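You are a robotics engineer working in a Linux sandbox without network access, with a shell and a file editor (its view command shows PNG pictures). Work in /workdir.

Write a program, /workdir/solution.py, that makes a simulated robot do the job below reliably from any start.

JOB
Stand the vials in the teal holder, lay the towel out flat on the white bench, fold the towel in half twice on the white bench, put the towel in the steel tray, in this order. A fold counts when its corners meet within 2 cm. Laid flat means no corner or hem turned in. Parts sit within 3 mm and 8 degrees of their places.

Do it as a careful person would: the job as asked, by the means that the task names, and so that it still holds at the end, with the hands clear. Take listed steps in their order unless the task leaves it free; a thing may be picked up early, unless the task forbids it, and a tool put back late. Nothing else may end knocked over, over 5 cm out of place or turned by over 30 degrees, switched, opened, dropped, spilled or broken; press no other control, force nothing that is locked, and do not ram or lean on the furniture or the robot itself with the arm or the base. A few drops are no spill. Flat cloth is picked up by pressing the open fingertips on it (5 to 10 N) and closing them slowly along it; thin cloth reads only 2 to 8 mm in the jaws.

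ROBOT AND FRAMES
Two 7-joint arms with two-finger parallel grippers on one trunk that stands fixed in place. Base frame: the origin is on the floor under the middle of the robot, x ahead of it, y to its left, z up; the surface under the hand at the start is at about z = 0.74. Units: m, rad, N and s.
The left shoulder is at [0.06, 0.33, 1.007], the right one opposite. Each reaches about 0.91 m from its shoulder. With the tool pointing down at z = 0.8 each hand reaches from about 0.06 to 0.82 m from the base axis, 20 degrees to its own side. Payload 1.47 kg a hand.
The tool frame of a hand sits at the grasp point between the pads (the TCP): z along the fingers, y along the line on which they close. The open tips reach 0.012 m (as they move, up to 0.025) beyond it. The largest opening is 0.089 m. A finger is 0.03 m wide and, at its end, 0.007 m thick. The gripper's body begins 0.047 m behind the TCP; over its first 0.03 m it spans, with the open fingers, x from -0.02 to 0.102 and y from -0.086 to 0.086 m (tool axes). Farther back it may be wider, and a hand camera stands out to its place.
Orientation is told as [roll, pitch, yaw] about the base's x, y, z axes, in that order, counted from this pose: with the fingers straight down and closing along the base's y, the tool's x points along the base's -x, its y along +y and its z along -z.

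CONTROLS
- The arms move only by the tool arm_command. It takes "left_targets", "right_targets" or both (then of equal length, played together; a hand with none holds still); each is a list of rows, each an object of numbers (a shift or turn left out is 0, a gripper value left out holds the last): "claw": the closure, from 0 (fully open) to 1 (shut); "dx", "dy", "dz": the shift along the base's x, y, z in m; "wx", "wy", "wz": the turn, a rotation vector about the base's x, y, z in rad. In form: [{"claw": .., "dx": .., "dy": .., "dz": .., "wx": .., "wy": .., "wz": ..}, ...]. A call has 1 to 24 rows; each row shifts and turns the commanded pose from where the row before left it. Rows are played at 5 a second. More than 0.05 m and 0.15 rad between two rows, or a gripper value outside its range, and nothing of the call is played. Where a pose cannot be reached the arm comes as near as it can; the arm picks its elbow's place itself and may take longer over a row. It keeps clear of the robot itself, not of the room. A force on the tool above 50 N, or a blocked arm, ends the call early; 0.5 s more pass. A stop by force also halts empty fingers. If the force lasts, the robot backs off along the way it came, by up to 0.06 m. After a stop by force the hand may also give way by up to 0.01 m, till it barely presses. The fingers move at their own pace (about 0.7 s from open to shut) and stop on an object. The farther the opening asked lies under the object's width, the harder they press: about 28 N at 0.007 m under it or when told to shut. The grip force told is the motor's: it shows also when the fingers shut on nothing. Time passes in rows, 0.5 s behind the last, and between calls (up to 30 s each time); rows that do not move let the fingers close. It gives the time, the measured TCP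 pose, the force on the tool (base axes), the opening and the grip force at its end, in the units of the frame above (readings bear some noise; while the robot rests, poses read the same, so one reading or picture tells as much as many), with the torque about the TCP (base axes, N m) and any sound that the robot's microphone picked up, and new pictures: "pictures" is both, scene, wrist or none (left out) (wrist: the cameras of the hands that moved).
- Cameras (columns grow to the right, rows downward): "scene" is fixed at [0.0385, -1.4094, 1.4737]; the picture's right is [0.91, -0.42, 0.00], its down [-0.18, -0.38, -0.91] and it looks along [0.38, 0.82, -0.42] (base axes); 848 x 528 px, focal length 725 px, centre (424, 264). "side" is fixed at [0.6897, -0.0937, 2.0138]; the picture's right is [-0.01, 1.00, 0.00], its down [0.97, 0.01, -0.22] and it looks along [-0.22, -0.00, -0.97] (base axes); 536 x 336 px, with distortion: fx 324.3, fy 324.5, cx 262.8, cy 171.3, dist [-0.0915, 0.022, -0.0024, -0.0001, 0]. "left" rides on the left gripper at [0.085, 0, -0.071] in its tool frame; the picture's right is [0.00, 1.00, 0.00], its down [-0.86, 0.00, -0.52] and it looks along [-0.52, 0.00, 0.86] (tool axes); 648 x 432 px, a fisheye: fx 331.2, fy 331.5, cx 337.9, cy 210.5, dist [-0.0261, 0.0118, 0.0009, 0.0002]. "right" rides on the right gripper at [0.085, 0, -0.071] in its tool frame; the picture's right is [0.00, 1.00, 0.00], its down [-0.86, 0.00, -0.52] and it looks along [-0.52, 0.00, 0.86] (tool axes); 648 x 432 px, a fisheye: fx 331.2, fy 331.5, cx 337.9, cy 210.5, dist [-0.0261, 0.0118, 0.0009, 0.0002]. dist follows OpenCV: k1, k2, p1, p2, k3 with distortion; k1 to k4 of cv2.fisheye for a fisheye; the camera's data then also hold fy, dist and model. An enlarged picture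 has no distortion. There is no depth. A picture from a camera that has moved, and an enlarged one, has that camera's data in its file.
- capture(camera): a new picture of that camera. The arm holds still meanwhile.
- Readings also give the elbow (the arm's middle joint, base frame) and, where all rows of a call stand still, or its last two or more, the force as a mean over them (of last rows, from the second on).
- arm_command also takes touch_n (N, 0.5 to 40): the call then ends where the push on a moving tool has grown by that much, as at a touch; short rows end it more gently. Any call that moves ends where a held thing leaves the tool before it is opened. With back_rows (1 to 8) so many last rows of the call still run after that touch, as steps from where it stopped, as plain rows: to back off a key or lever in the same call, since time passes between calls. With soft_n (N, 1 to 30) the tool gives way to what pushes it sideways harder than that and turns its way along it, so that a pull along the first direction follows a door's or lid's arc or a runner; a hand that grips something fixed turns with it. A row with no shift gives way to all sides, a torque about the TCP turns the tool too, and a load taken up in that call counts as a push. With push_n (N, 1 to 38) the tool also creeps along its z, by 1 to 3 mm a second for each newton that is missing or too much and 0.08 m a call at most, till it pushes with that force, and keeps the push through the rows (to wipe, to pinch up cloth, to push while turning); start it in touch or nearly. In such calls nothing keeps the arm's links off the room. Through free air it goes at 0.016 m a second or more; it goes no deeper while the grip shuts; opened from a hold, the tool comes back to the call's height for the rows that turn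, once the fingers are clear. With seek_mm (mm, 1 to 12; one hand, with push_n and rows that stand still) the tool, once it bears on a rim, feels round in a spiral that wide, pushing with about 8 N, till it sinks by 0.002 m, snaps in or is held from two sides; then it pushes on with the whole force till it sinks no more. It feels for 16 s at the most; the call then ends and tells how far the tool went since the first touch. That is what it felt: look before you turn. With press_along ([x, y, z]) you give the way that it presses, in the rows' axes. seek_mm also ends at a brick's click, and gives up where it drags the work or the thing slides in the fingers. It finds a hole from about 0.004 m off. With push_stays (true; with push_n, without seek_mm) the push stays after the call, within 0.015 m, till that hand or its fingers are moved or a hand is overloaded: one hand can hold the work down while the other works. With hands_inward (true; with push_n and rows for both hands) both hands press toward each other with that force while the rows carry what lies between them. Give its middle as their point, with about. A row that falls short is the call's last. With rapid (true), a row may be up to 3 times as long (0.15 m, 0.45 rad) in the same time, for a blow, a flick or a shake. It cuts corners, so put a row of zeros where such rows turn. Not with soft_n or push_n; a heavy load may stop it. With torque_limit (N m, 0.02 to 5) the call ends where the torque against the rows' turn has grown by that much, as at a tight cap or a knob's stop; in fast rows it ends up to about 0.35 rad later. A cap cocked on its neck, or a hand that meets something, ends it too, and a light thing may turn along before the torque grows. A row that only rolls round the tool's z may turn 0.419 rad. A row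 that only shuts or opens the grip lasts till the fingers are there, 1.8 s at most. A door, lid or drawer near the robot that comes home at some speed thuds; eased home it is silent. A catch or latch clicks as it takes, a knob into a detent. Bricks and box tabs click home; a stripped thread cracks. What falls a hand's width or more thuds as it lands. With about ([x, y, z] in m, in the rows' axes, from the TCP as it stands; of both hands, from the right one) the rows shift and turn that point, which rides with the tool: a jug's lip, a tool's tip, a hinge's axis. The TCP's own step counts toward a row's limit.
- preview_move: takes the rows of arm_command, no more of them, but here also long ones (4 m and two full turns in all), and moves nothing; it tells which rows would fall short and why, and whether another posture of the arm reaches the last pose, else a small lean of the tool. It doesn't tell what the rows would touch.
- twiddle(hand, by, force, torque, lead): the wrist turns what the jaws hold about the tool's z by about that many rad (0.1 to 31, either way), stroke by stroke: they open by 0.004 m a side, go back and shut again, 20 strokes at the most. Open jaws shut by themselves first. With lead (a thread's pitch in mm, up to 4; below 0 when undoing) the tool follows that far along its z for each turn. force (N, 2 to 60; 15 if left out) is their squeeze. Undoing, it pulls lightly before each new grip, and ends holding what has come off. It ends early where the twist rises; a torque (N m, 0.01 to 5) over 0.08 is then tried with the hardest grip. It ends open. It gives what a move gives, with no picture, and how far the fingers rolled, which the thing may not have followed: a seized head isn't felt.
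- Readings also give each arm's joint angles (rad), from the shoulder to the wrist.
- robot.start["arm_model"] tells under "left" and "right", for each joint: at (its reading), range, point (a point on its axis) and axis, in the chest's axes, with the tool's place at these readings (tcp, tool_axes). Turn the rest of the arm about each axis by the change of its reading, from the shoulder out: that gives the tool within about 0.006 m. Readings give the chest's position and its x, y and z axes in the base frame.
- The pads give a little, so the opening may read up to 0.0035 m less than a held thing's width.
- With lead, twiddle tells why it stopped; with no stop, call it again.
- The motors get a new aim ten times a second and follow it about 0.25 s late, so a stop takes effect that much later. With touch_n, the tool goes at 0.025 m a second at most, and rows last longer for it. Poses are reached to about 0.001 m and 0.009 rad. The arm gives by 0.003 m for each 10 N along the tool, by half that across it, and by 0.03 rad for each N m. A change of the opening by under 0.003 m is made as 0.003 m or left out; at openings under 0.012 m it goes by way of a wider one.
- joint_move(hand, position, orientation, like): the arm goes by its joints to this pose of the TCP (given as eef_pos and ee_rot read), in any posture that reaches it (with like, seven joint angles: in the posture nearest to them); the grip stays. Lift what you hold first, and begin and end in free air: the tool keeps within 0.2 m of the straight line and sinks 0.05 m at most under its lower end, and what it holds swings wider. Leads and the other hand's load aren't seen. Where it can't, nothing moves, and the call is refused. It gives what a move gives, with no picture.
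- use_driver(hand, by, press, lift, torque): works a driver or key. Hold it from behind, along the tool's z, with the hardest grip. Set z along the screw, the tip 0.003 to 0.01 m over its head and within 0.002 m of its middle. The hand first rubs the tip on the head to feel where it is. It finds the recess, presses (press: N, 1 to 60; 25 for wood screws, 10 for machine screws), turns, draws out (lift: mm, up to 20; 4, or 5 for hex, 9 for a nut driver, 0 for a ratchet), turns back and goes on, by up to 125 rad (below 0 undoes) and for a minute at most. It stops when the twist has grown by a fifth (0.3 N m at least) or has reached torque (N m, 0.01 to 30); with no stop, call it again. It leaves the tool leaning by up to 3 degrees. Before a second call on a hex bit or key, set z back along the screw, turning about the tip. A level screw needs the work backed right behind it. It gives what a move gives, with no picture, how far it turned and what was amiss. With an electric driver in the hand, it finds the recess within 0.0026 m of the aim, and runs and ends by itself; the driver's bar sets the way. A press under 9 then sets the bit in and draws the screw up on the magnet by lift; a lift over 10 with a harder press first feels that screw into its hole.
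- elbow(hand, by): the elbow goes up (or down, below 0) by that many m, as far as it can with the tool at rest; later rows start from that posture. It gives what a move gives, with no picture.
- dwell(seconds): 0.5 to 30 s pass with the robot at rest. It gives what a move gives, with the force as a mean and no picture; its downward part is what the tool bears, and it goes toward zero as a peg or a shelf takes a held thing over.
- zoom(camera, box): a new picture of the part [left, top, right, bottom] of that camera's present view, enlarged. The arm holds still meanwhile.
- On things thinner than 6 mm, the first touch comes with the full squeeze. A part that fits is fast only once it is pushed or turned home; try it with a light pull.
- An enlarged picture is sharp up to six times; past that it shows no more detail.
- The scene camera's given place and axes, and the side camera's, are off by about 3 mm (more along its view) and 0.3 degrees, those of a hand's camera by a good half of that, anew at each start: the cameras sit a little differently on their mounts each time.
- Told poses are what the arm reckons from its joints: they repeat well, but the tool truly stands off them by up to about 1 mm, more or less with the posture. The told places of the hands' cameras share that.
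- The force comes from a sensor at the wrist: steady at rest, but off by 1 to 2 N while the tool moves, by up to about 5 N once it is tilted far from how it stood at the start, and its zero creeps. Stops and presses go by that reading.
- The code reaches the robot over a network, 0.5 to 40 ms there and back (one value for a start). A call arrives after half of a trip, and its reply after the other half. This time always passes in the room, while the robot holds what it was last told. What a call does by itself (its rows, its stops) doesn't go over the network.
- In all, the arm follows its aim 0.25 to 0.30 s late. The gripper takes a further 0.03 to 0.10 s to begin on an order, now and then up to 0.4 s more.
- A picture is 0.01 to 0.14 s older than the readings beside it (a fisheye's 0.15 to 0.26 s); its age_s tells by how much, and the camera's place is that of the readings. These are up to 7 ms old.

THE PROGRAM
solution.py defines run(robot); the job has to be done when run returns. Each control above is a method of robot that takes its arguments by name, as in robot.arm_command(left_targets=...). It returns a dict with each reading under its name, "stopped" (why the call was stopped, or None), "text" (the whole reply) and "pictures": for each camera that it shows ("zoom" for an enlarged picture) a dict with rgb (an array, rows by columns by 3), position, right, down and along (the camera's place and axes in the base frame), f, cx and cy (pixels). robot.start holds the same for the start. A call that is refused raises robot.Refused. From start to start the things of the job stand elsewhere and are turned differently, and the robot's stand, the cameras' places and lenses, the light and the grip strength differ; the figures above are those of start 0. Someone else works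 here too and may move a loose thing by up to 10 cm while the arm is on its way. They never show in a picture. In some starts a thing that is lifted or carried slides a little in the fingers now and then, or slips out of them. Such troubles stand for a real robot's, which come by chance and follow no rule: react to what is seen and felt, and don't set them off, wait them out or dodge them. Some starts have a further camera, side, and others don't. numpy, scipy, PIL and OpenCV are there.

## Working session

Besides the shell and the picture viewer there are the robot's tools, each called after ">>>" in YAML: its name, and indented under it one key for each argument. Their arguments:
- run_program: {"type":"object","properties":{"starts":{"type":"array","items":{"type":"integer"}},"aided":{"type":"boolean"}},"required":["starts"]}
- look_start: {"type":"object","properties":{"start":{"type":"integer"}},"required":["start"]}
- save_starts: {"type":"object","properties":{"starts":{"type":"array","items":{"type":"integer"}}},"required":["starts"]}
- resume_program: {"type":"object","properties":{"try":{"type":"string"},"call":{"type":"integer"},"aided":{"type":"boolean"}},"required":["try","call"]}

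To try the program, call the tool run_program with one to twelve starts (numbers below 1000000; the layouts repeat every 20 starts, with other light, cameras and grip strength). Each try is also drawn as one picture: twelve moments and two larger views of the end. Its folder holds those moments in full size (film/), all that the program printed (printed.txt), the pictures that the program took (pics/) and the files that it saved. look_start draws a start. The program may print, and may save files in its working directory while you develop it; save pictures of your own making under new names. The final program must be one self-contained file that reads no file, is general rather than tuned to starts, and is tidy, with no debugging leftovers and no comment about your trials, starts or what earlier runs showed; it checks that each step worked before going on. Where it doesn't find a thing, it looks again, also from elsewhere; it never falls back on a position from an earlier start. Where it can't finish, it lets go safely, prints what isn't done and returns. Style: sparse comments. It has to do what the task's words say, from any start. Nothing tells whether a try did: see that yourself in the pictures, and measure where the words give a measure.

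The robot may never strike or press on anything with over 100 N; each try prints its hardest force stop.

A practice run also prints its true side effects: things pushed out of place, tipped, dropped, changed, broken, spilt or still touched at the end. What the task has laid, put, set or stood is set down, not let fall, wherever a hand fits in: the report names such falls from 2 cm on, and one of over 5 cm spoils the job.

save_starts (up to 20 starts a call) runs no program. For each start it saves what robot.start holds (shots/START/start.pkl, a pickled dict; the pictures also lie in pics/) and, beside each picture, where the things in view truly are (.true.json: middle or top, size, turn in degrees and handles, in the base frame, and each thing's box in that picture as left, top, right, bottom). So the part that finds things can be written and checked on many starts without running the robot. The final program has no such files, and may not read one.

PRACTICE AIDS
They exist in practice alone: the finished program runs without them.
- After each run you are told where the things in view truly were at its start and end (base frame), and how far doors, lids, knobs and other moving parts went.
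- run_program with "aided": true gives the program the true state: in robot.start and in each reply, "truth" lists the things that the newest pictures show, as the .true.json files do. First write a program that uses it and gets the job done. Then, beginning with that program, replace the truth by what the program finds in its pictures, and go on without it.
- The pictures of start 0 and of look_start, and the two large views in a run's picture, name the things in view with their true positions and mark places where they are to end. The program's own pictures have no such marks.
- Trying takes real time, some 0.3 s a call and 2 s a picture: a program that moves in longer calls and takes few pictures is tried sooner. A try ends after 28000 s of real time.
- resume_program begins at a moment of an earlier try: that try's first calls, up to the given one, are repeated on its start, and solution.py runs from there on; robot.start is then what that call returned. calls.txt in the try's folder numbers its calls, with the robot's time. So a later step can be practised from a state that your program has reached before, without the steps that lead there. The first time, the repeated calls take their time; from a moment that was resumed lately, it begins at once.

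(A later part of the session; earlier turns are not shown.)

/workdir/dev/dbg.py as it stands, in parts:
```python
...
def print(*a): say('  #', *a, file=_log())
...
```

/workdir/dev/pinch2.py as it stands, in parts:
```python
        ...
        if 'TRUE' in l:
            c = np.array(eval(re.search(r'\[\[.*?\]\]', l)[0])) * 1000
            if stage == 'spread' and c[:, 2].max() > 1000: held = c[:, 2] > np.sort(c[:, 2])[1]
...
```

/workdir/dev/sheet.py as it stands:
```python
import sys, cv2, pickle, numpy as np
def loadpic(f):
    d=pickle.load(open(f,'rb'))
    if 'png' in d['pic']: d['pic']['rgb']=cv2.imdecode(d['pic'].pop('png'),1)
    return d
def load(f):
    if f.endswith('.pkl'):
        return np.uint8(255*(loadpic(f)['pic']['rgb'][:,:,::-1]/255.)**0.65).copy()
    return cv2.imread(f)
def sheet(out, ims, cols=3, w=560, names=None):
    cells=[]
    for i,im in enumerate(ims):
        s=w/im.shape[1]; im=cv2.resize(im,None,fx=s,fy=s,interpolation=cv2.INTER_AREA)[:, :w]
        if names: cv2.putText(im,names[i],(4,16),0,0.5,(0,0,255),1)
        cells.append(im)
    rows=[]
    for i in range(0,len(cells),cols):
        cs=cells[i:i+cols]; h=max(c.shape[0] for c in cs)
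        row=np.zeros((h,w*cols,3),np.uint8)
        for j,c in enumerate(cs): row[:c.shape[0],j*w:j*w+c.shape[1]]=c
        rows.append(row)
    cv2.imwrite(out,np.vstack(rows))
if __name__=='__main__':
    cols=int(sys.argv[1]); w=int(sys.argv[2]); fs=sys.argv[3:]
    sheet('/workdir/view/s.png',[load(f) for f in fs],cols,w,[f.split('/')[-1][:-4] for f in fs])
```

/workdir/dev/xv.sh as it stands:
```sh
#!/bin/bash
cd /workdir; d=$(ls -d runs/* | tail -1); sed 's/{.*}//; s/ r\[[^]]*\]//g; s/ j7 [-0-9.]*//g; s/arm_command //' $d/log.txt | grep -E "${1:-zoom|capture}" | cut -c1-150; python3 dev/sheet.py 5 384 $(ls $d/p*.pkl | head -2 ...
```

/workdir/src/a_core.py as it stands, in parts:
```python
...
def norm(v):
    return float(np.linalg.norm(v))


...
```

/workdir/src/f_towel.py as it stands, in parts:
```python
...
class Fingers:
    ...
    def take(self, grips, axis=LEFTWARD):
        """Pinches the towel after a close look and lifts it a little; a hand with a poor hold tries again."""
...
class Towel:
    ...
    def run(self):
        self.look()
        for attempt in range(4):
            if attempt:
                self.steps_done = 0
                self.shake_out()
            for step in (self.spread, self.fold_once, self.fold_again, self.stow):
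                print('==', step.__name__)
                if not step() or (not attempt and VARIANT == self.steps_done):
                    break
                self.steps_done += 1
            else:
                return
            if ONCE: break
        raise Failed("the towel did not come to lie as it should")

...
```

View /workdir/view/s.png

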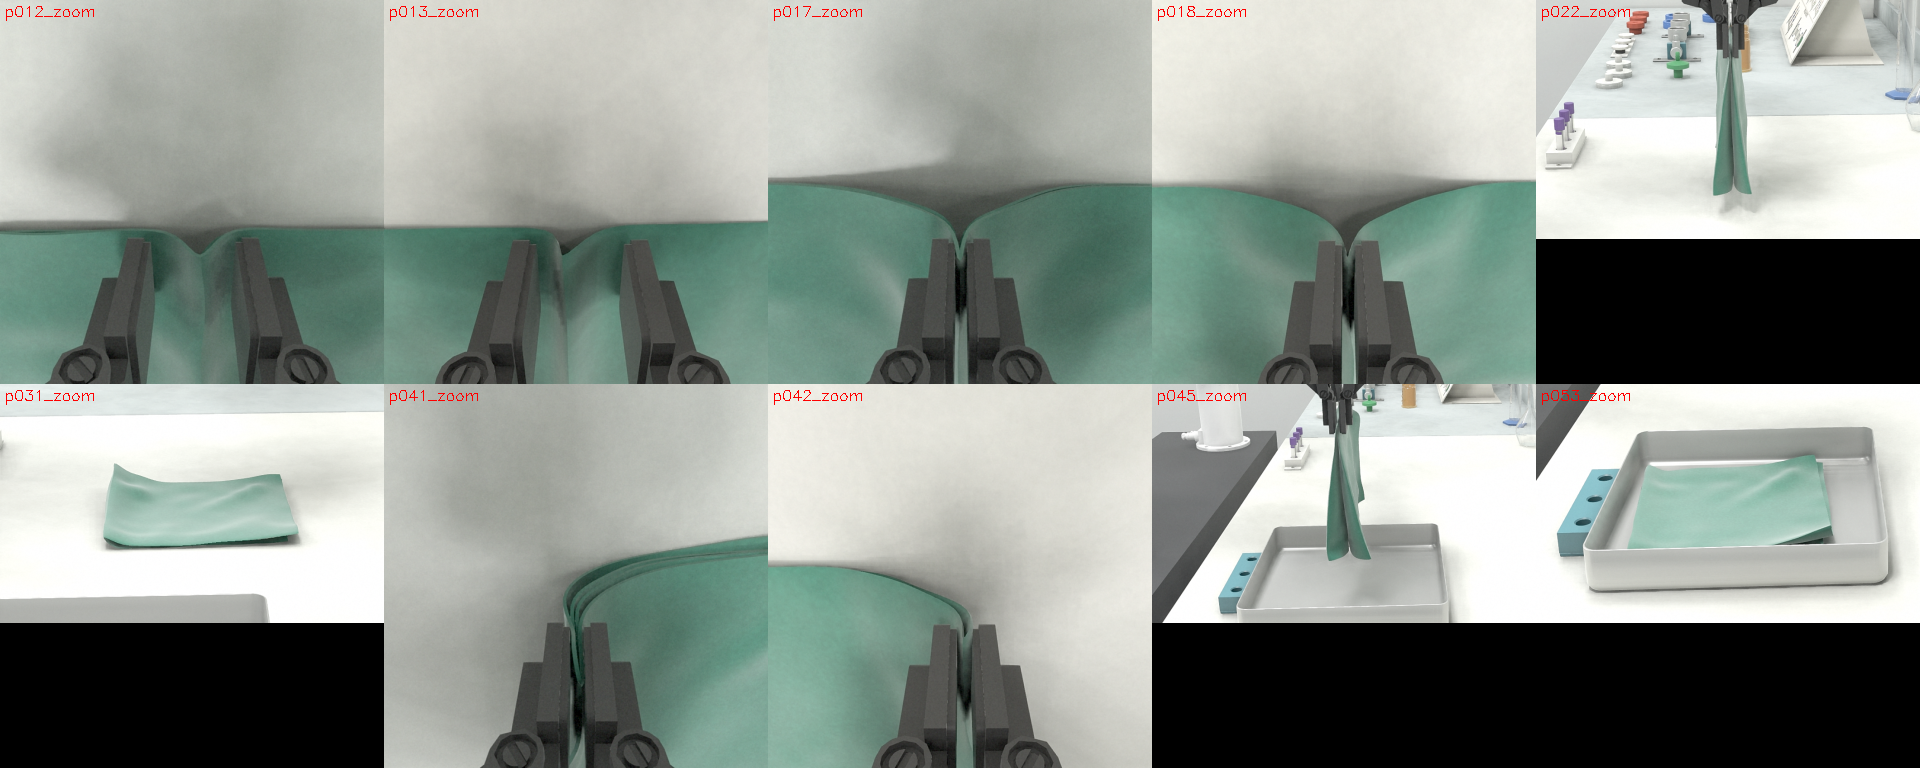

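```bash
cd /workdir && d=$(ls -d runs/* | tail -1); sed 's/{.*}//; s/ j7 [-0-9.]*//g; s/arm_command //' $d/log.txt | grep -v "TRUE\|peek" | sed -n 4,44p | cut -c1-190
cat > dev/hangs.py <<'E'
# hangs.py dirs : corners before, in the hang and after fold 2 (mm, about their mean)
import sys, re, numpy as np
for d in sys.argv[1:]:
    L = open(d + '/log.txt').read().split('\n'); st = ''; c = before = hang = None
    for i, l in enumerate(L):
        if '# ==' in l:
            st = l.split()[-1]
            if st == 'fold_again': before = c; hang = None
        if 'TRUE' not in l: continue
        c = np.array(eval(re.search(r'\[\[.*?\]\]', l)[0])) * 1000
        if st != 'fold_again': continue
        if 'peek hang' in L[i - 1]: hang = c
        elif hang is not None and '# cloth' in L[i - 1]:
            far = before[:, 0] > before[:, 0].mean(); o = np.argsort(far * 1000 + hang[:, 0])
            f = lambda a, z=None: str((a[o] - np.r_[a[:, :2].mean(0), a[:, 2].min() if z is None else z]).round().astype(int).T.tolist()).replace(' ', '')
            print(d.split('/')[-1].replace('_start', ':'), 'z before', (before[o, 2] - 740).round().astype(int), 'hang', f(hang), 'after', f(c, 740)); hang = None
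E
python3 dev/hangs.py runs/044* runs/037_* runs/028_* runs/029_* runs/027_*
```

```text
4 capture 2s  [[0.679,0.09,0.75],[0.324,0.089,0.746],[0.32,0.088,0.741],[0.677,0.09,0.745]] open 0.51 top 0.75
  # cloth share 0.500 whole 1 ragged 0.002 sides [0.359 0.176 0.358 0.182] missing [0.004 0.    0.004 0.003] quad [[0.32, -0.093], [0.679, -0.085], [0.68, 0.092], [0.322, 0.089]]
  # == fold_again
5 3s t=144.9 L n9 [0.5003,0.074,0.8483] r[-0.0,0.0,-1.58] F[-0.2,-0.3,0.4] w0.0455 g0 R n9 [0.4999,-0.0727,0.8477] r[0.0,0.0,1.56] F[-0.1,-0.1,0.4] w0.0461 g0 
6 capture 2s  [[0.679,0.09,0.75],[0.324,0.089,0.746],[0.32,0.088,0.741],[0.677,0.09,0.745]] open 0.51 top 0.75
  # middle [-0.0020000000000000018, -0.0005000000000000004] 0.0010000000000000009
  # take left [0.5009 0.0906] [0.5009 0.0916] 4.7 [-0.  0.]
7 capture 1s  [[0.679,0.09,0.75],[0.324,0.089,0.746],[0.32,0.088,0.741],[0.677,0.09,0.745]] open 0.51 top 0.75
  # middle [0.003999999999999997, 0.0010000000000000009] -0.0020000000000000018
  # take right [ 0.4995 -0.0886] [ 0.4995 -0.0866] -4.72 [0. 0.]
8 5s t=146.6 L n5 [0.5019,0.0756,0.7662] r[0.0,-0.0,-1.57] F[-0.7,0.5,5.5] w0.0461 g0 R n5 [0.4999,-0.07,0.7659] r[-0.0,-0.0,1.57] F[-0.6,0.1,5.8] w0.0461 g1 
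9 5s t=147.4 L n1 [0.5023,0.0752,0.766] r[0.0,-0.0,-1.57] F[-1.4,1.4,8.7] w0.0464 g1 R n1 [0.5,-0.0699,0.7658] r[-0.0,-0.0,1.57] F[-1.0,-1.1,9.6] w0.0464 g2 
10 11s t=149.1 L n1 [0.5036,0.0743,0.7674] r[0.0,-0.01,-1.58] F[-0.9,0.1,10.7] w0.0275 g2 R n1 [0.5023,-0.0692,0.7675] r[-0.0,-0.0,1.57] F[-0.2,-0.2,11.4] w0.0275 g2 
11 9s t=150.6 L n1 [0.5011,0.076,0.7704] r[-0.0,-0.0,-1.58] F[0.2,-0.1,0.1] w0.0267 g0 R n1 [0.5,-0.0709,0.7712] r[0.0,-0.0,1.56] F[-0.1,0.3,0.3] w0.0273 g0 
12 zoom 2s  [[0.671,0.089,0.75],[0.336,0.09,0.746],[0.332,0.089,0.741],[0.669,0.089,0.745]] open 0.49 top 0.759
13 zoom 3s  [[0.671,0.089,0.75],[0.336,0.09,0.746],[0.332,0.089,0.741],[0.669,0.089,0.745]] open 0.49 top 0.759
14 33s t=156.4 L n1 [0.5011,0.076,0.7703] r[-0.0,-0.0,-1.58] F[0.0,-0.1,0.2] w0.0133 g0 R n1 [0.5001,-0.0708,0.7702] r[0.0,-0.0,1.56] F[0.0,-0.1,0.5] w0.0151 g0 
15 78s t=162.0 L n1 [0.5012,0.0759,0.7706] r[-0.0,-0.01,-1.58] F[0.1,-0.7,0.8] w0.0041 g4 R n1 [0.5001,-0.0704,0.7703] r[0.0,-0.0,1.57] F[0.7,-0.2,0.3] w0.0041 g28 
16 17s t=163.1 L n3 [0.5006,0.0759,0.7993] r[-0.0,-0.01,-1.58] F[-0.1,-0.8,-0.1] w0.0041 g4 R n3 [0.5003,-0.0708,0.8001] r[0.0,-0.0,1.56] F[-0.5,0.2,-0.1] w0.0041 g28 
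17 zoom 2s  [[0.654,0.09,0.751],[0.346,0.093,0.746],[0.343,0.092,0.741],[0.656,0.089,0.745]] open 0.45 top 0.788
18 zoom 3s  [[0.654,0.089,0.751],[0.346,0.093,0.746],[0.343,0.092,0.741],[0.656,0.089,0.745]] open 0.45 top 0.788
  # widths [0.0041, 0.0041]
19 34s t=166.7 L n14 [0.5011,0.0738,0.9581] r[0.0,0.0,-1.58] F[-0.1,-0.3,0.0] w0.0041 g3 R n14 [0.5016,-0.0724,0.9586] r[0.0,-0.0,1.56] F[0.0,0.4,-0.2] w0.0041 g28 
20 10s t=167.5 L n1 [0.501,0.0737,0.9582] r[0.0,0.0,-1.58] F[0.0,-0.8,0.0] w0.0041 g4 R n1 [0.5014,-0.0731,0.9584] r[0.0,-0.0,1.56] F[-1.5,1.3,0.0] w0.0041 g27 
  # apart 0.1458247808097688 [ 0.  -0.8  0. ] [-1.5  1.3  0. ] 0.0041 0.0041
21 capture 2s  [[0.519,0.088,0.773],[0.477,0.091,0.776],[0.489,0.085,0.764],[0.509,0.086,0.766]] open 0.06 top 0.947
22 zoom 3s  [[0.519,0.088,0.773],[0.479,0.09,0.776],[0.489,0.085,0.764],[0.508,0.086,0.766]] open 0.06 top 0.947
23 58s t=173.1 L n24 [0.4639,0.0731,0.8336] r[0.28,0.0,-1.57] F[0.6,-0.3,-0.9] w0.0041 g4 R n24 [0.4648,-0.0724,0.8336] r[-0.27,-0.01,1.56] F[-0.2,-0.2,-0.1] w0.0041 g28 
24 31s t=175.4 L n6 [0.417,0.0727,0.7717] r[0.43,0.0,-1.57] F[0.9,-0.2,0.9] w0.0041 g4 R n6 [0.4173,-0.0719,0.7719] r[-0.42,0.0,1.57] F[-0.4,0.3,0.2] w0.0041 g28 
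25 13s t=177.4 L n6 [0.4169,0.0737,0.8801] r[0.43,0.0,-1.57] F[0.2,0.7,-1.7] w0.0180 g0 R n6 [0.4169,-0.0729,0.8805] r[-0.42,-0.0,1.57] F[0.2,-0.1,-0.1] w0.0180 g0 
26 4s t=180.6 L n8 [0.5016,0.15,1.1395] r[0.0,0.01,-1.57] F[-0.2,0.2,0.2] w0.0148 g0 R n8 [0.502,-0.1491,1.1404] r[-0.0,0.0,1.56] F[0.0,0.1,0.4] w0.0151 g0 
27 joint_move 3s t=182.9 L n0 [0.502,0.1505,1.1397] r[-0.0,-0.0,-1.57] F[0.1,0.0,0.1] w0.0148 g0 R n0 [0.502,-0.149,1.1404] r[-0.0,0.0,1.56] F[0.1,0.0,0.5] w0.0151 g0 
28 joint_move 3s t=185.2 L n0 [0.5022,0.1506,1.1396] r[-0.01,-0.0,-1.57] F[0.1,-0.1,0.2] w0.0148 g0 R n0 [0.5021,-0.1494,1.1404] r[0.0,-0.0,1.57] F[0.2,-0.1,0.2] w0.0151 g0 
29 capture 2s  [[0.587,0.092,0.753],[0.553,0.084,0.741],[0.59,0.092,0.741],[0.589,0.092,0.748]] open 0.26 top 0.77
30 capture 2s  [[0.587,0.092,0.753],[0.553,0.084,0.741],[0.59,0.092,0.741],[0.589,0.092,0.748]] open 0.26 top 0.77
  # cloth share 0.251 whole 1 ragged 0.005 sides [0.179 0.184 0.181 0.176] missing [0.007 0.005 0.003 0.007] quad [[0.412, 0.09], [0.41, -0.089], [0.594, -0.084], [0.588, 0.097]]
31 zoom 1s  [[0.587,0.092,0.753],[0.553,0.084,0.741],[0.59,0.092,0.741],[0.589,0.092,0.748]] open 0.26 top 0.77
  # == stow
32 2s t=188.1 L n9 [0.4117,0.0735,0.8524] r[0.14,0.0,-1.58] F[0.2,0.0,-0.2] w0.0339 g0 R n9 [0.411,-0.074,0.8521] r[-0.14,0.0,1.57] F[0.0,-0.4,0.2] w0.0339 g0 
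33 capture 2s  [[0.587,0.092,0.753],[0.553,0.084,0.741],[0.59,0.092,0.741],[0.589,0.092,0.748]] open 0.26 top 0.77
  # take left [0.412  0.0897] [0.4195 0.0906] 4.7 [ 0.14   -0.0014]
044:228 z before [ 6  1  5 10] hang [[-20,-10,9,20],[3,-2,-1,1],[12,0,2,9]] after [[-27,10,9,7],[-6,2,2,2],[1,1,8,13]]
037:280 z before [2 1 1 2] hang [[-11,-2,6,7],[0,-11,7,5],[6,0,2,4]] after [[-12,2,4,6],[-1,-15,10,6],[1,1,1,2]]
037:281 z before [15  9  4  6] hang [[-12,-11,9,13],[22,-8,-5,-8],[38,0,1,9]] after [[-40,14,18,9],[29,-14,-7,-9],[4,1,7,8]]
037:282 z before [ 1  1  1 12] hang [[-19,-3,7,14],[21,9,-11,-19],[2,0,6,14]] after [[-16,4,8,4],[19,5,-9,-15],[12,16,5,16]]
037:284 z before [1 1 2 1] hang [[-12,-10,6,16],[3,1,-10,7],[0,5,18,1]] after [[10,-3,-14,6],[5,2,-12,6],[1,2,2,4]]
037:286 z before [2 1 1 1] hang [[-9,-7,7,8],[5,2,-1,-6],[4,3,0,4]] after [[-6,0,6,2],[9,1,-2,-9],[6,5,4,7]]
037:287 z before [2 1 1 2] hang [[-9,-1,4,5],[9,6,-6,-8],[4,0,3,7]] after [[-8,4,4,0],[11,5,-8,-9],[6,8,6,8]]
037:291 z before [ 1  2 17 10] hang [[-22,-13,18,18],[0,11,-6,-6],[3,16,7,0]] after [[4,-25,6,15],[-4,16,-8,-4],[1,12,18,12]]
037:295 z before [17 17  1 20] hang [[-36,-24,12,46],[43,-38,27,-32],[0,24,0,63]] after [[-40,4,37,-1],[40,-32,50,-57],[5,1,10,18]]
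037:299 z before [1 1 1 1] hang [[-3,5,-3,0],[9,3,-5,-6],[5,2,0,4]] after [[-6,0,4,2],[9,5,-5,-9],[11,13,5,7]]
037:303 z before [ 2  1  4 11] hang [[-14,-12,4,21],[2,0,-2,0],[9,0,1,7]] after [[-18,4,8,6],[7,-1,-1,-6],[4,1,10,15]]
028:200 z before [1 1 1 3] hang [[-9,1,3,4],[2,-2,2,-2],[2,1,0,12]] after [[-4,2,5,-4],[4,-2,2,-4],[4,4,6,8]]
028:205 z before [ 1  1  4 11] hang [[-12,-12,8,15],[-2,2,0,0],[3,0,3,3]] after [[-8,1,4,4],[2,2,-2,-2],[1,2,9,15]]
028:207 z before [11  7  2  1] hang [[-40,-6,12,34],[-50,38,32,-20],[6,23,23,0]] after [[-42,0,26,16],[-70,56,39,-24],[1,8,1,14]]
028:211 z before [2 2 1 2] hang [[-12,-8,9,11],[-6,4,0,2],[5,0,0,5]] after [[-7,3,4,1],[-5,4,-1,3],[4,1,6,9]]
028:219 z before [2 4 3 3] hang [[-10,-10,10,10],[0,-1,-1,2],[1,3,4,0]] after [[1,-8,3,5],[0,-4,2,3],[1,1,8,6]]
028:223 z before [13  4  7  6] hang [[-22,-10,16,16],[1,-2,-1,1],[6,0,2,0]] after [[-9,1,4,3],[-4,0,3,0],[1,6,9,9]]
028:228 z before [ 1  6 10  5] hang [[-34,-20,23,32],[-29,31,32,-35],[0,26,27,0]] after [[-34,2,27,5],[-29,22,41,-35],[1,1,4,1]]
029:242 z before [1 1 1 1] hang [[-19,-6,-8,33],[-38,54,26,-42],[0,38,28,0]] after [[-30,-25,0,54],[-29,58,39,-67],[1,11,3,5]]
029:244 z before [2 1 1 2] hang [[-13,3,5,6],[-10,1,7,2],[19,0,2,5]] after [[-21,8,6,8],[-9,3,5,1],[13,1,3,4]]
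029:245 z before [1 1 1 1] hang [[-18,-13,7,25],[-43,33,37,-28],[0,38,32,0]] after [[-8,-32,3,37],[-48,48,37,-37],[1,5,1,1]]
029:245 z before [10  4  9 10] hang [[-21,-11,12,19],[4,6,-9,-2],[4,4,32,0]] after [[4,5,-20,12],[4,4,-8,2],[1,3,4,13]]
029:246 z before [10  1  2 11] hang [[-16,-8,4,20],[-1,6,-9,4],[14,0,1,19]] after [[-10,6,8,-4],[8,7,-10,-4],[1,1,11,19]]
029:247 z before [22 12 11 13] hang [[-46,-6,-6,58],[-24,15,-52,61],[42,0,42,3]] after [[-35,-5,-12,52],[-8,-3,-61,71],[1,6,1,10]]
029:251 z before [2 1 1 7] hang [[-7,-6,4,8],[4,-4,16,-16],[0,3,4,23]] after [[-22,10,14,-2],[6,-2,16,-19],[3,1,1,8]]
029:255 z before [12  1  1 12] hang [[-21,-7,-1,28],[5,5,11,-20],[0,9,8,41]] after [[5,7,7,-19],[1,10,14,-26],[1,6,7,14]]
029:259 z before [19  1  1  1] hang [[-27,2,10,14],[-24,8,10,7],[0,1,17,6]] after [[0,-3,-5,9],[-26,14,8,4],[1,7,6,9]]
029:263 z before [4 3 2 1] hang [[-7,-7,6,7],[5,-1,-1,-4],[5,1,5,0]] after [[-10,1,2,6],[8,-4,-2,-2],[12,1,8,3]]
029:268 z before [2 1 1 2] hang [[-10,0,4,6],[0,-2,2,-1],[2,0,0,3]] after [[-7,2,3,3],[3,0,0,-4],[6,7,8,10]]
027:160 z before [ 6  5  8 11] hang [[-16,-15,12,20],[1,1,4,-5],[3,9,0,10]] after [[4,-8,5,0],[0,0,2,-1],[4,6,11,15]]
027:162 z before [2 6 3 2] hang [[-34,-6,16,26],[-23,48,29,-55],[0,41,25,2]] after [[-32,-16,34,14],[-16,42,30,-56],[1,1,1,1]]
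027:164 z before [2 1 1 4] hang [[-6,-4,0,8],[1,0,0,-1],[3,1,0,9]] after [[-7,4,5,-1],[-2,2,0,-1],[1,2,4,7]]
```

```bash
cd /workdir && cat > dev/flat.py <<'E'
# flat.py dirs : corner heights in the flat state, labelled A(pex) B(oth pinches) T(ip only) C(lean); hang of fold 1
import sys, re, numpy as np
for d in sys.argv[1:]:
    L = open(d + '/log.txt').read().split('\n'); st = ''; holds = []; out = ''
    for i, l in enumerate(L):
        if '# ==' in l:
            st = l.split()[-1]
            if st == 'fold_once' and len(holds) == 2:
                lab = np.array(['CTAB'[int(holds[0][k]) + 2 * int(holds[1][k])] for k in range(4)]); o = np.argsort(lab)
                out += ' %s flat z %s' % (''.join(lab[o]), (c[o, 2] - 740).round().astype(int)) + ' AB %d AT %d BC %d CT %d' % tuple(np.linalg.norm(c[o][a, :2] - c[o][b, :2]) for a, b in ((0, 1), (0, 3), (1, 2), (2, 3)))
        if 'TRUE' not in l: continue
        c = np.array(eval(re.search(r'\[\[.*?\]\]', l)[0])) * 1000
        if 'peek hang' in L[i - 1] and st == 'spread': holds.append(c[:, 2] > np.sort(c[:, 2])[1])
        if out and st == 'fold_once' and '# cloth' in L[i - 1]: out += ' fold1 z %s' % (c[o, 2] - 740).round().astype(int)
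        if out and st == 'fold_again' and 'peek hang' in L[i - 1]: out += ' hang2 z %s' % (c[o, 2] - c[:, 2].min()).round().astype(int)
        if out and st == 'fold_again' and '# cloth' in L[i - 1]: out += ' pack x %s z %s' % ((c[o, 0] - c[:, 0].mean()).round().astype(int), (c[o, 2] - 740).round().astype(int)); break
    if out: print(d.split('/')[-1].replace('_start', ':'), out)
E
python3 dev/flat.py runs/037_* runs/028_* runs/029_*;  f=""; for d in runs/037_start{280,282,284,285,286,287,295,299,303}; do n=$(awk '/== fold_once/{f=1} f&&/peek hang/{print $4; exit}' $d/log.txt); f="$f $d/p$(printf %03d $n)_zoom.pkl"; done; python3 dev/sheet.py 3 640 $f
```

```text
037:280  ABCT flat z [ 1  1  1 17] AB 357 AT 333 BC 339 CT 354 fold1 z [2 2 1 1] hang2 z [6 4 2 0] pack x [-12   6   4   2] z [1 2 1 1]
037:282  ABCT flat z [ 1 10  1 15] AB 352 AT 336 BC 344 CT 355 fold1 z [ 1 12  1  1] hang2 z [ 2 14  6  0] pack x [-16   4   8   4] z [12 16  5 16]
037:284  ABCT flat z [1 1 1 1] AB 357 AT 339 BC 337 CT 356 fold1 z [2 1 1 1] hang2 z [18  5  0  1] pack x [-14  -3  10   6] z [2 2 1 4]
037:285  ABCT flat z [13  3  1  1] AB 349 AT 343 BC 358 CT 351 fold1 z [17  6  1  1]
037:286  ABCT flat z [1 1 1 8] AB 357 AT 338 BC 343 CT 357 fold1 z [2 1 1 1] hang2 z [4 4 0 3] pack x [-6  2  6  0] z [6 7 4 5]
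037:287  ABCT flat z [1 1 1 5] AB 356 AT 346 BC 351 CT 355 fold1 z [2 2 1 1] hang2 z [4 7 3 0] pack x [-8  0  4  4] z [6 8 6 8]
037:295  ABCT flat z [ 1 18  1  3] AB 347 AT 346 BC 350 CT 355 fold1 z [17 20  1 17] hang2 z [24 63  0  0] pack x [  4  -1  37 -40] z [ 1 18 10  5]
037:299  ABCT flat z [ 2  1  1 12] AB 355 AT 335 BC 347 CT 354 fold1 z [1 1 1 1] hang2 z [5 4 0 2] pack x [-6  2  4  0] z [11  7  5 13]
037:303  ABCT flat z [10  1  1  1] AB 354 AT 336 BC 352 CT 354 fold1 z [11  2  1  4] hang2 z [7 9 0 1] pack x [  6 -18   4   8] z [15  4  1 10]
028:200  ABCT flat z [ 1  1  1 15] AB 345 AT 350 BC 346 CT 355 fold1 z [1 3 1 1] hang2 z [ 2 12  0  1] pack x [-4 -4  5  2] z [4 8 6 4]
028:205  ABCT flat z [10  2  1  2] AB 351 AT 346 BC 345 CT 353 fold1 z [11  1  1  4] hang2 z [3 3 0 3] pack x [ 4 -8  1  4] z [15  1  2  9]
028:207  ABCT flat z [2 1 1 3] AB 357 AT 339 BC 349 CT 351 fold1 z [ 7  2  1 11] hang2 z [23 23  0  6] pack x [  0  26  16 -42] z [ 8  1 14  1]
028:211  ABCT flat z [1 1 1 1] AB 352 AT 344 BC 348 CT 352 fold1 z [2 2 1 2] hang2 z [5 5 0 0] pack x [-7  1  4  3] z [4 9 6 1]
028:228  ABCT flat z [13  3  1  1] AB 348 AT 350 BC 352 CT 357 fold1 z [10  6  1  5] hang2 z [27 26  0  0] pack x [ 27   2 -34   5] z [4 1 1 1]
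029:240  ABCT flat z [1 1 1 1] AB 355 AT 344 BC 343 CT 357 fold1 z [1 1 1 1] fold1 z [ 4 11  1  1] fold1 z [1 3 1 5] pack x [-172  182  174 -184] z [1 3 1 5]
029:241  ABCT flat z [8 3 1 1] AB 353 AT 354 BC 343 CT 355 fold1 z [5 1 1 1] fold1 z [1 5 1 1]
029:242  ABCT flat z [ 1  1  1 16] AB 356 AT 334 BC 344 CT 354 fold1 z [1 1 1 1] hang2 z [38 28  0  0] pack x [-25   0  54 -30] z [11  3  5  1]
029:244  ABCT flat z [3 1 1 2] AB 355 AT 349 BC 346 CT 356 fold1 z [2 2 1 1] hang2 z [ 5 19  0  2] pack x [  8 -21   8   6] z [ 4 13  1  3]
029:245  ABCT flat z [ 1  1  1 16] AB 356 AT 332 BC 336 CT 354 fold1 z [1 1 1 1] hang2 z [38 32  0  0] pack x [-32   3  37  -8] z [5 1 1 1]
029:246  ABCT flat z [13  6  1  1] AB 344 AT 348 BC 344 CT 357 fold1 z [11 10  1  2] hang2 z [19 14  0  1] pack x [ -4 -10   6   8] z [19  1  1 11]
029:251  ABCT flat z [7 1 1 2] AB 346 AT 345 BC 345 CT 357 fold1 z [7 2 1 1] hang2 z [23  0  3  4] pack x [ -2 -22  10  14] z [8 3 1 1]
029:255  ABCT flat z [13 22  4  8] AB 330 AT 346 BC 342 CT 344 fold1 z [12 12  1  1] hang2 z [ 0 41  8  9] pack x [  5 -19   7   7] z [ 1 14  7  6]
029:259  ABCT flat z [1 1 1 1] AB 356 AT 345 BC 349 CT 348 fold1 z [ 1  1  1 19] hang2 z [ 1  6 17  0] pack x [-3  9 -5  0] z [7 9 6 1]
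029:263  ABCT flat z [2 1 1 2] AB 357 AT 346 BC 346 CT 353 fold1 z [4 2 1 3] hang2 z [5 5 0 1] pack x [-10   2   6   1] z [12  8  3  1]
029:268  ABCT flat z [ 1  1  1 14] AB 357 AT 341 BC 346 CT 354 fold1 z [2 2 1 1] hang2 z [2 3 0 0] pack x [-7  3  3  2] z [ 6 10  8  7]
```

View /workdir/view/s.png

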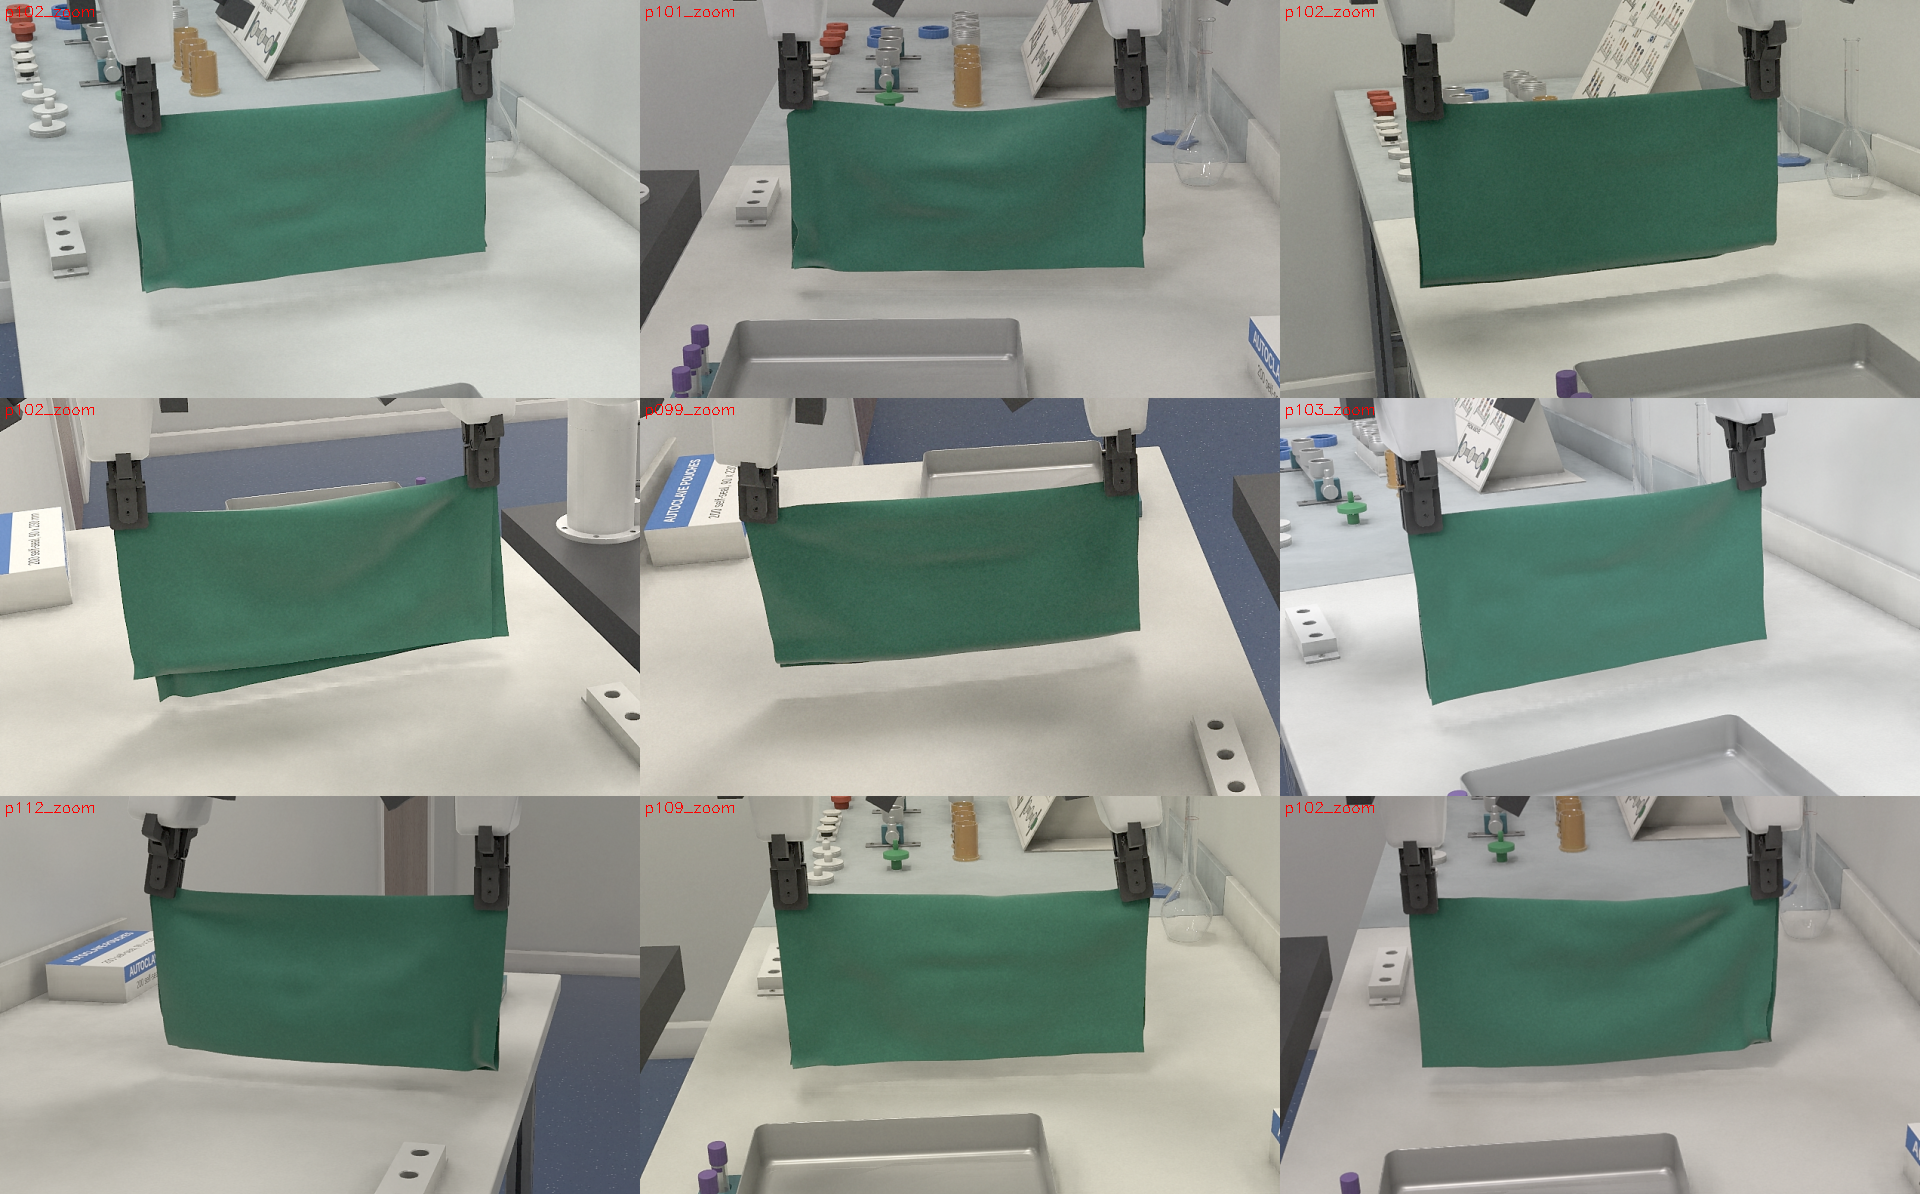

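```bash
cd /workdir && cat > dev/hemstep.py <<'E'
import sys, re, numpy as np
for d in sys.argv[1:]:
    L = open(d + '/log.txt').read().split('\n'); st = ''; n = 0; take = {}; 
    for i, l in enumerate(L):
        if '# ==' in l:
            st = l.split()[-1]
            if st == 'fold_once' and n == 2:
                print(d.split('/')[-1].replace('_start', ':'), 'z', (c[k, 2] - 740).round().astype(int), 'AB %d' % np.linalg.norm(c[k[0], :2] - c[k[1], :2]), info); break
        if 'capture' in l and ' open ' in l: cur = np.array(eval(re.search(r'\[\[.*?\]\]', l)[0])) * 1000
        t = re.search(r'take (\w+) \[.*?\] \[(.*?)\] -?\d', l)
        if t: take[t[1]] = np.array(t[2].split(), float) * 1000; pre = cur
        if 'arm_command' in l and ' R n' in l and ' L n' in l: P = [np.array(eval(x)) * 1000 for x in re.findall(r' n\d+ (\[.*?\])', l)]; R = [eval(x) for x in re.findall(r' r(\[.*?\])', l)]
        if '# apart' in l: ap = l.split(); apart = float(ap[2]) * 1000; ws = ap[-2:]
        if 'TRUE' not in l: continue
        c = np.array(eval(re.search(r'\[\[.*?\]\]', l)[0])) * 1000
        if 'peek hang' in L[i - 1] and st == 'spread':
            n += 1; k = [np.argmin(np.linalg.norm(c - p, axis=1)) for p in P]
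            ax = take['left'] - take['right']; ax /= np.linalg.norm(ax); out = np.array([-ax[1], ax[0]]); out *= np.sign(out @ (take['left'] - pre[:, :2].mean(0)))
            err = [[int((pre[j, :2] - take[h]) @ (s * ax)), int((pre[j, :2] - take[h]) @ out), int(pre[j, 2] - 740)] for j, h, s in zip(k, ('left', 'right'), (1, -1))]
            rel = [((c[j] - p) * [1, s, 1]).round().astype(int).tolist() for j, p, s in zip(k, P, (1, -1))]
            info = str(('apart %d' % apart, 'corner-aim(outer,out,z)', err, 'corner-tcp', rel, 'yaw', [r[2] for r in R], ws)).replace(' ', '').replace("'", '')
E
python3 dev/hemstep.py runs/037_* runs/028_* runs/029_*
```

```text
037:280 z [1 1] AB 357 (apart328,corner-aim(outer,out,z),[[8,0,1],[2,-1,5]],corner-tcp,[[-1,18,-25],[0,16,-24]],yaw,[-1.56,-1.57],[0.0027,0.0027])
037:282 z [10  1] AB 352 (apart335,corner-aim(outer,out,z),[[-1,4,2],[0,0,5]],corner-tcp,[[-1,8,-16],[0,13,-23]],yaw,[-1.55,-1.55],[0.0028,0.0028])
037:284 z [1 1] AB 357 (apart332,corner-aim(outer,out,z),[[5,-2,3],[1,-1,2]],corner-tcp,[[0,17,-25],[-1,13,-24]],yaw,[-1.55,-1.56],[0.0029,0.0029])
037:285 z [13  3] AB 349 (apart321,corner-aim(outer,out,z),[[4,3,4],[3,0,6]],corner-tcp,[[0,13,-17],[0,17,-10]],yaw,[1.59,1.59],[0.0027,0.002])
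037:286 z [1 1] AB 357 (apart329,corner-aim(outer,out,z),[[5,0,1],[3,-3,1]],corner-tcp,[[-1,17,-24],[-1,16,-26]],yaw,[-1.57,-1.57],[0.0027,0.0027])
037:287 z [1 1] AB 356 (apart325,corner-aim(outer,out,z),[[9,-1,4],[1,-1,1]],corner-tcp,[[0,22,-25],[-1,16,-25]],yaw,[-1.57,-1.57],[0.0029,0.0029])
037:295 z [ 1 18] AB 347 (apart310,corner-aim(outer,out,z),[[3,-2,1],[13,0,13]],corner-tcp,[[0,17,-24],[10,32,-24]],yaw,[1.58,1.58],[0.0032,0.002])
037:299 z [1 2] AB 355 (apart325,corner-aim(outer,out,z),[[3,3,1],[4,-1,1]],corner-tcp,[[-1,19,-24],[-1,17,-24]],yaw,[-1.56,-1.56],[0.0027,0.0027])
037:303 z [10  1] AB 354 (apart319,corner-aim(outer,out,z),[[4,0,5],[9,0,7]],corner-tcp,[[0,13,-22],[0,22,-26]],yaw,[1.58,1.59],[0.0027,0.0031])
028:200 z [1 1] AB 345 (apart331,corner-aim(outer,out,z),[[0,3,3],[-1,2,4]],corner-tcp,[[-1,2,-21],[0,13,-25]],yaw,[-1.56,-1.56],[0.0027,0.0027])
028:205 z [10  2] AB 351 (apart325,corner-aim(outer,out,z),[[4,0,4],[3,0,6]],corner-tcp,[[0,13,-16],[0,16,-24]],yaw,[1.58,1.58],[0.0029,0.0029])
028:207 z [1 2] AB 357 (apart335,corner-aim(outer,out,z),[[2,3,1],[0,0,6]],corner-tcp,[[-1,14,-25],[-1,13,-24]],yaw,[-1.57,-1.57],[0.0027,0.0027])
028:211 z [1 1] AB 352 (apart323,corner-aim(outer,out,z),[[1,0,1],[6,-2,2]],corner-tcp,[[-15,16,-28],[-1,17,-25]],yaw,[2.3,1.56],[0.0026,0.0026])
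028:228 z [13  3] AB 348 (apart317,corner-aim(outer,out,z),[[1,-2,4],[10,-3,8]],corner-tcp,[[1,10,-3],[1,18,-4]],yaw,[1.58,1.58],[0.0023,0.002])
029:240 z [1 1] AB 355 (apart324,corner-aim(outer,out,z),[[11,0,5],[0,-1,5]],corner-tcp,[[0,22,-23],[-1,14,-24]],yaw,[-1.57,-1.57],[0.0027,0.0027])
029:241 z [8 3] AB 353 (apart329,corner-aim(outer,out,z),[[2,0,4],[10,4,5]],corner-tcp,[[0,8,-10],[-1,22,-24]],yaw,[1.56,1.56],[0.0019,0.003])
029:242 z [1 1] AB 356 (apart331,corner-aim(outer,out,z),[[1,1,1],[3,1,2]],corner-tcp,[[-1,13,-24],[0,16,-25]],yaw,[-1.56,-1.55],[0.0026,0.0026])
029:244 z [1 3] AB 355 (apart330,corner-aim(outer,out,z),[[6,2,1],[-2,0,5]],corner-tcp,[[-1,20,-24],[-1,10,-25]],yaw,[-1.56,-1.56],[0.0027,0.0027])
029:245 z [1 1] AB 356 (apart330,corner-aim(outer,out,z),[[2,-1,1],[0,0,2]],corner-tcp,[[-1,16,-25],[0,15,-25]],yaw,[-1.57,-1.57],[0.0029,0.0029])
029:246 z [13  6] AB 344 (apart316,corner-aim(outer,out,z),[[5,-2,4],[14,1,6]],corner-tcp,[[0,10,-16],[-1,18,-16]],yaw,[1.57,1.57],[0.0029,0.0032])
029:251 z [1 7] AB 346 (apart335,corner-aim(outer,out,z),[[-1,2,1],[0,-2,6]],corner-tcp,[[-1,11,-26],[1,10,-16]],yaw,[-1.56,-1.57],[0.0027,0.0027])
029:255 z [13 22] AB 330 (apart307,corner-aim(outer,out,z),[[3,-2,3],[12,5,15]],corner-tcp,[[0,7,-15],[-1,0,-3]],yaw,[1.58,1.58],[0.0026,0.0032])
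029:259 z [1 1] AB 356 (apart331,corner-aim(outer,out,z),[[4,0,1],[2,0,1]],corner-tcp,[[-1,16,-25],[0,16,-26]],yaw,[-1.56,-1.56],[0.0031,0.0031])
029:263 z [1 2] AB 357 (apart332,corner-aim(outer,out,z),[[0,0,1],[0,-1,6]],corner-tcp,[[-1,13,-25],[0,17,-22]],yaw,[-1.55,-1.56],[0.0028,0.0028])
029:268 z [1 1] AB 357 (apart331,corner-aim(outer,out,z),[[0,3,1],[1,1,1]],corner-tcp,[[0,15,-24],[0,16,-24]],yaw,[-1.57,-1.57],[0.0028,0.0032])
```

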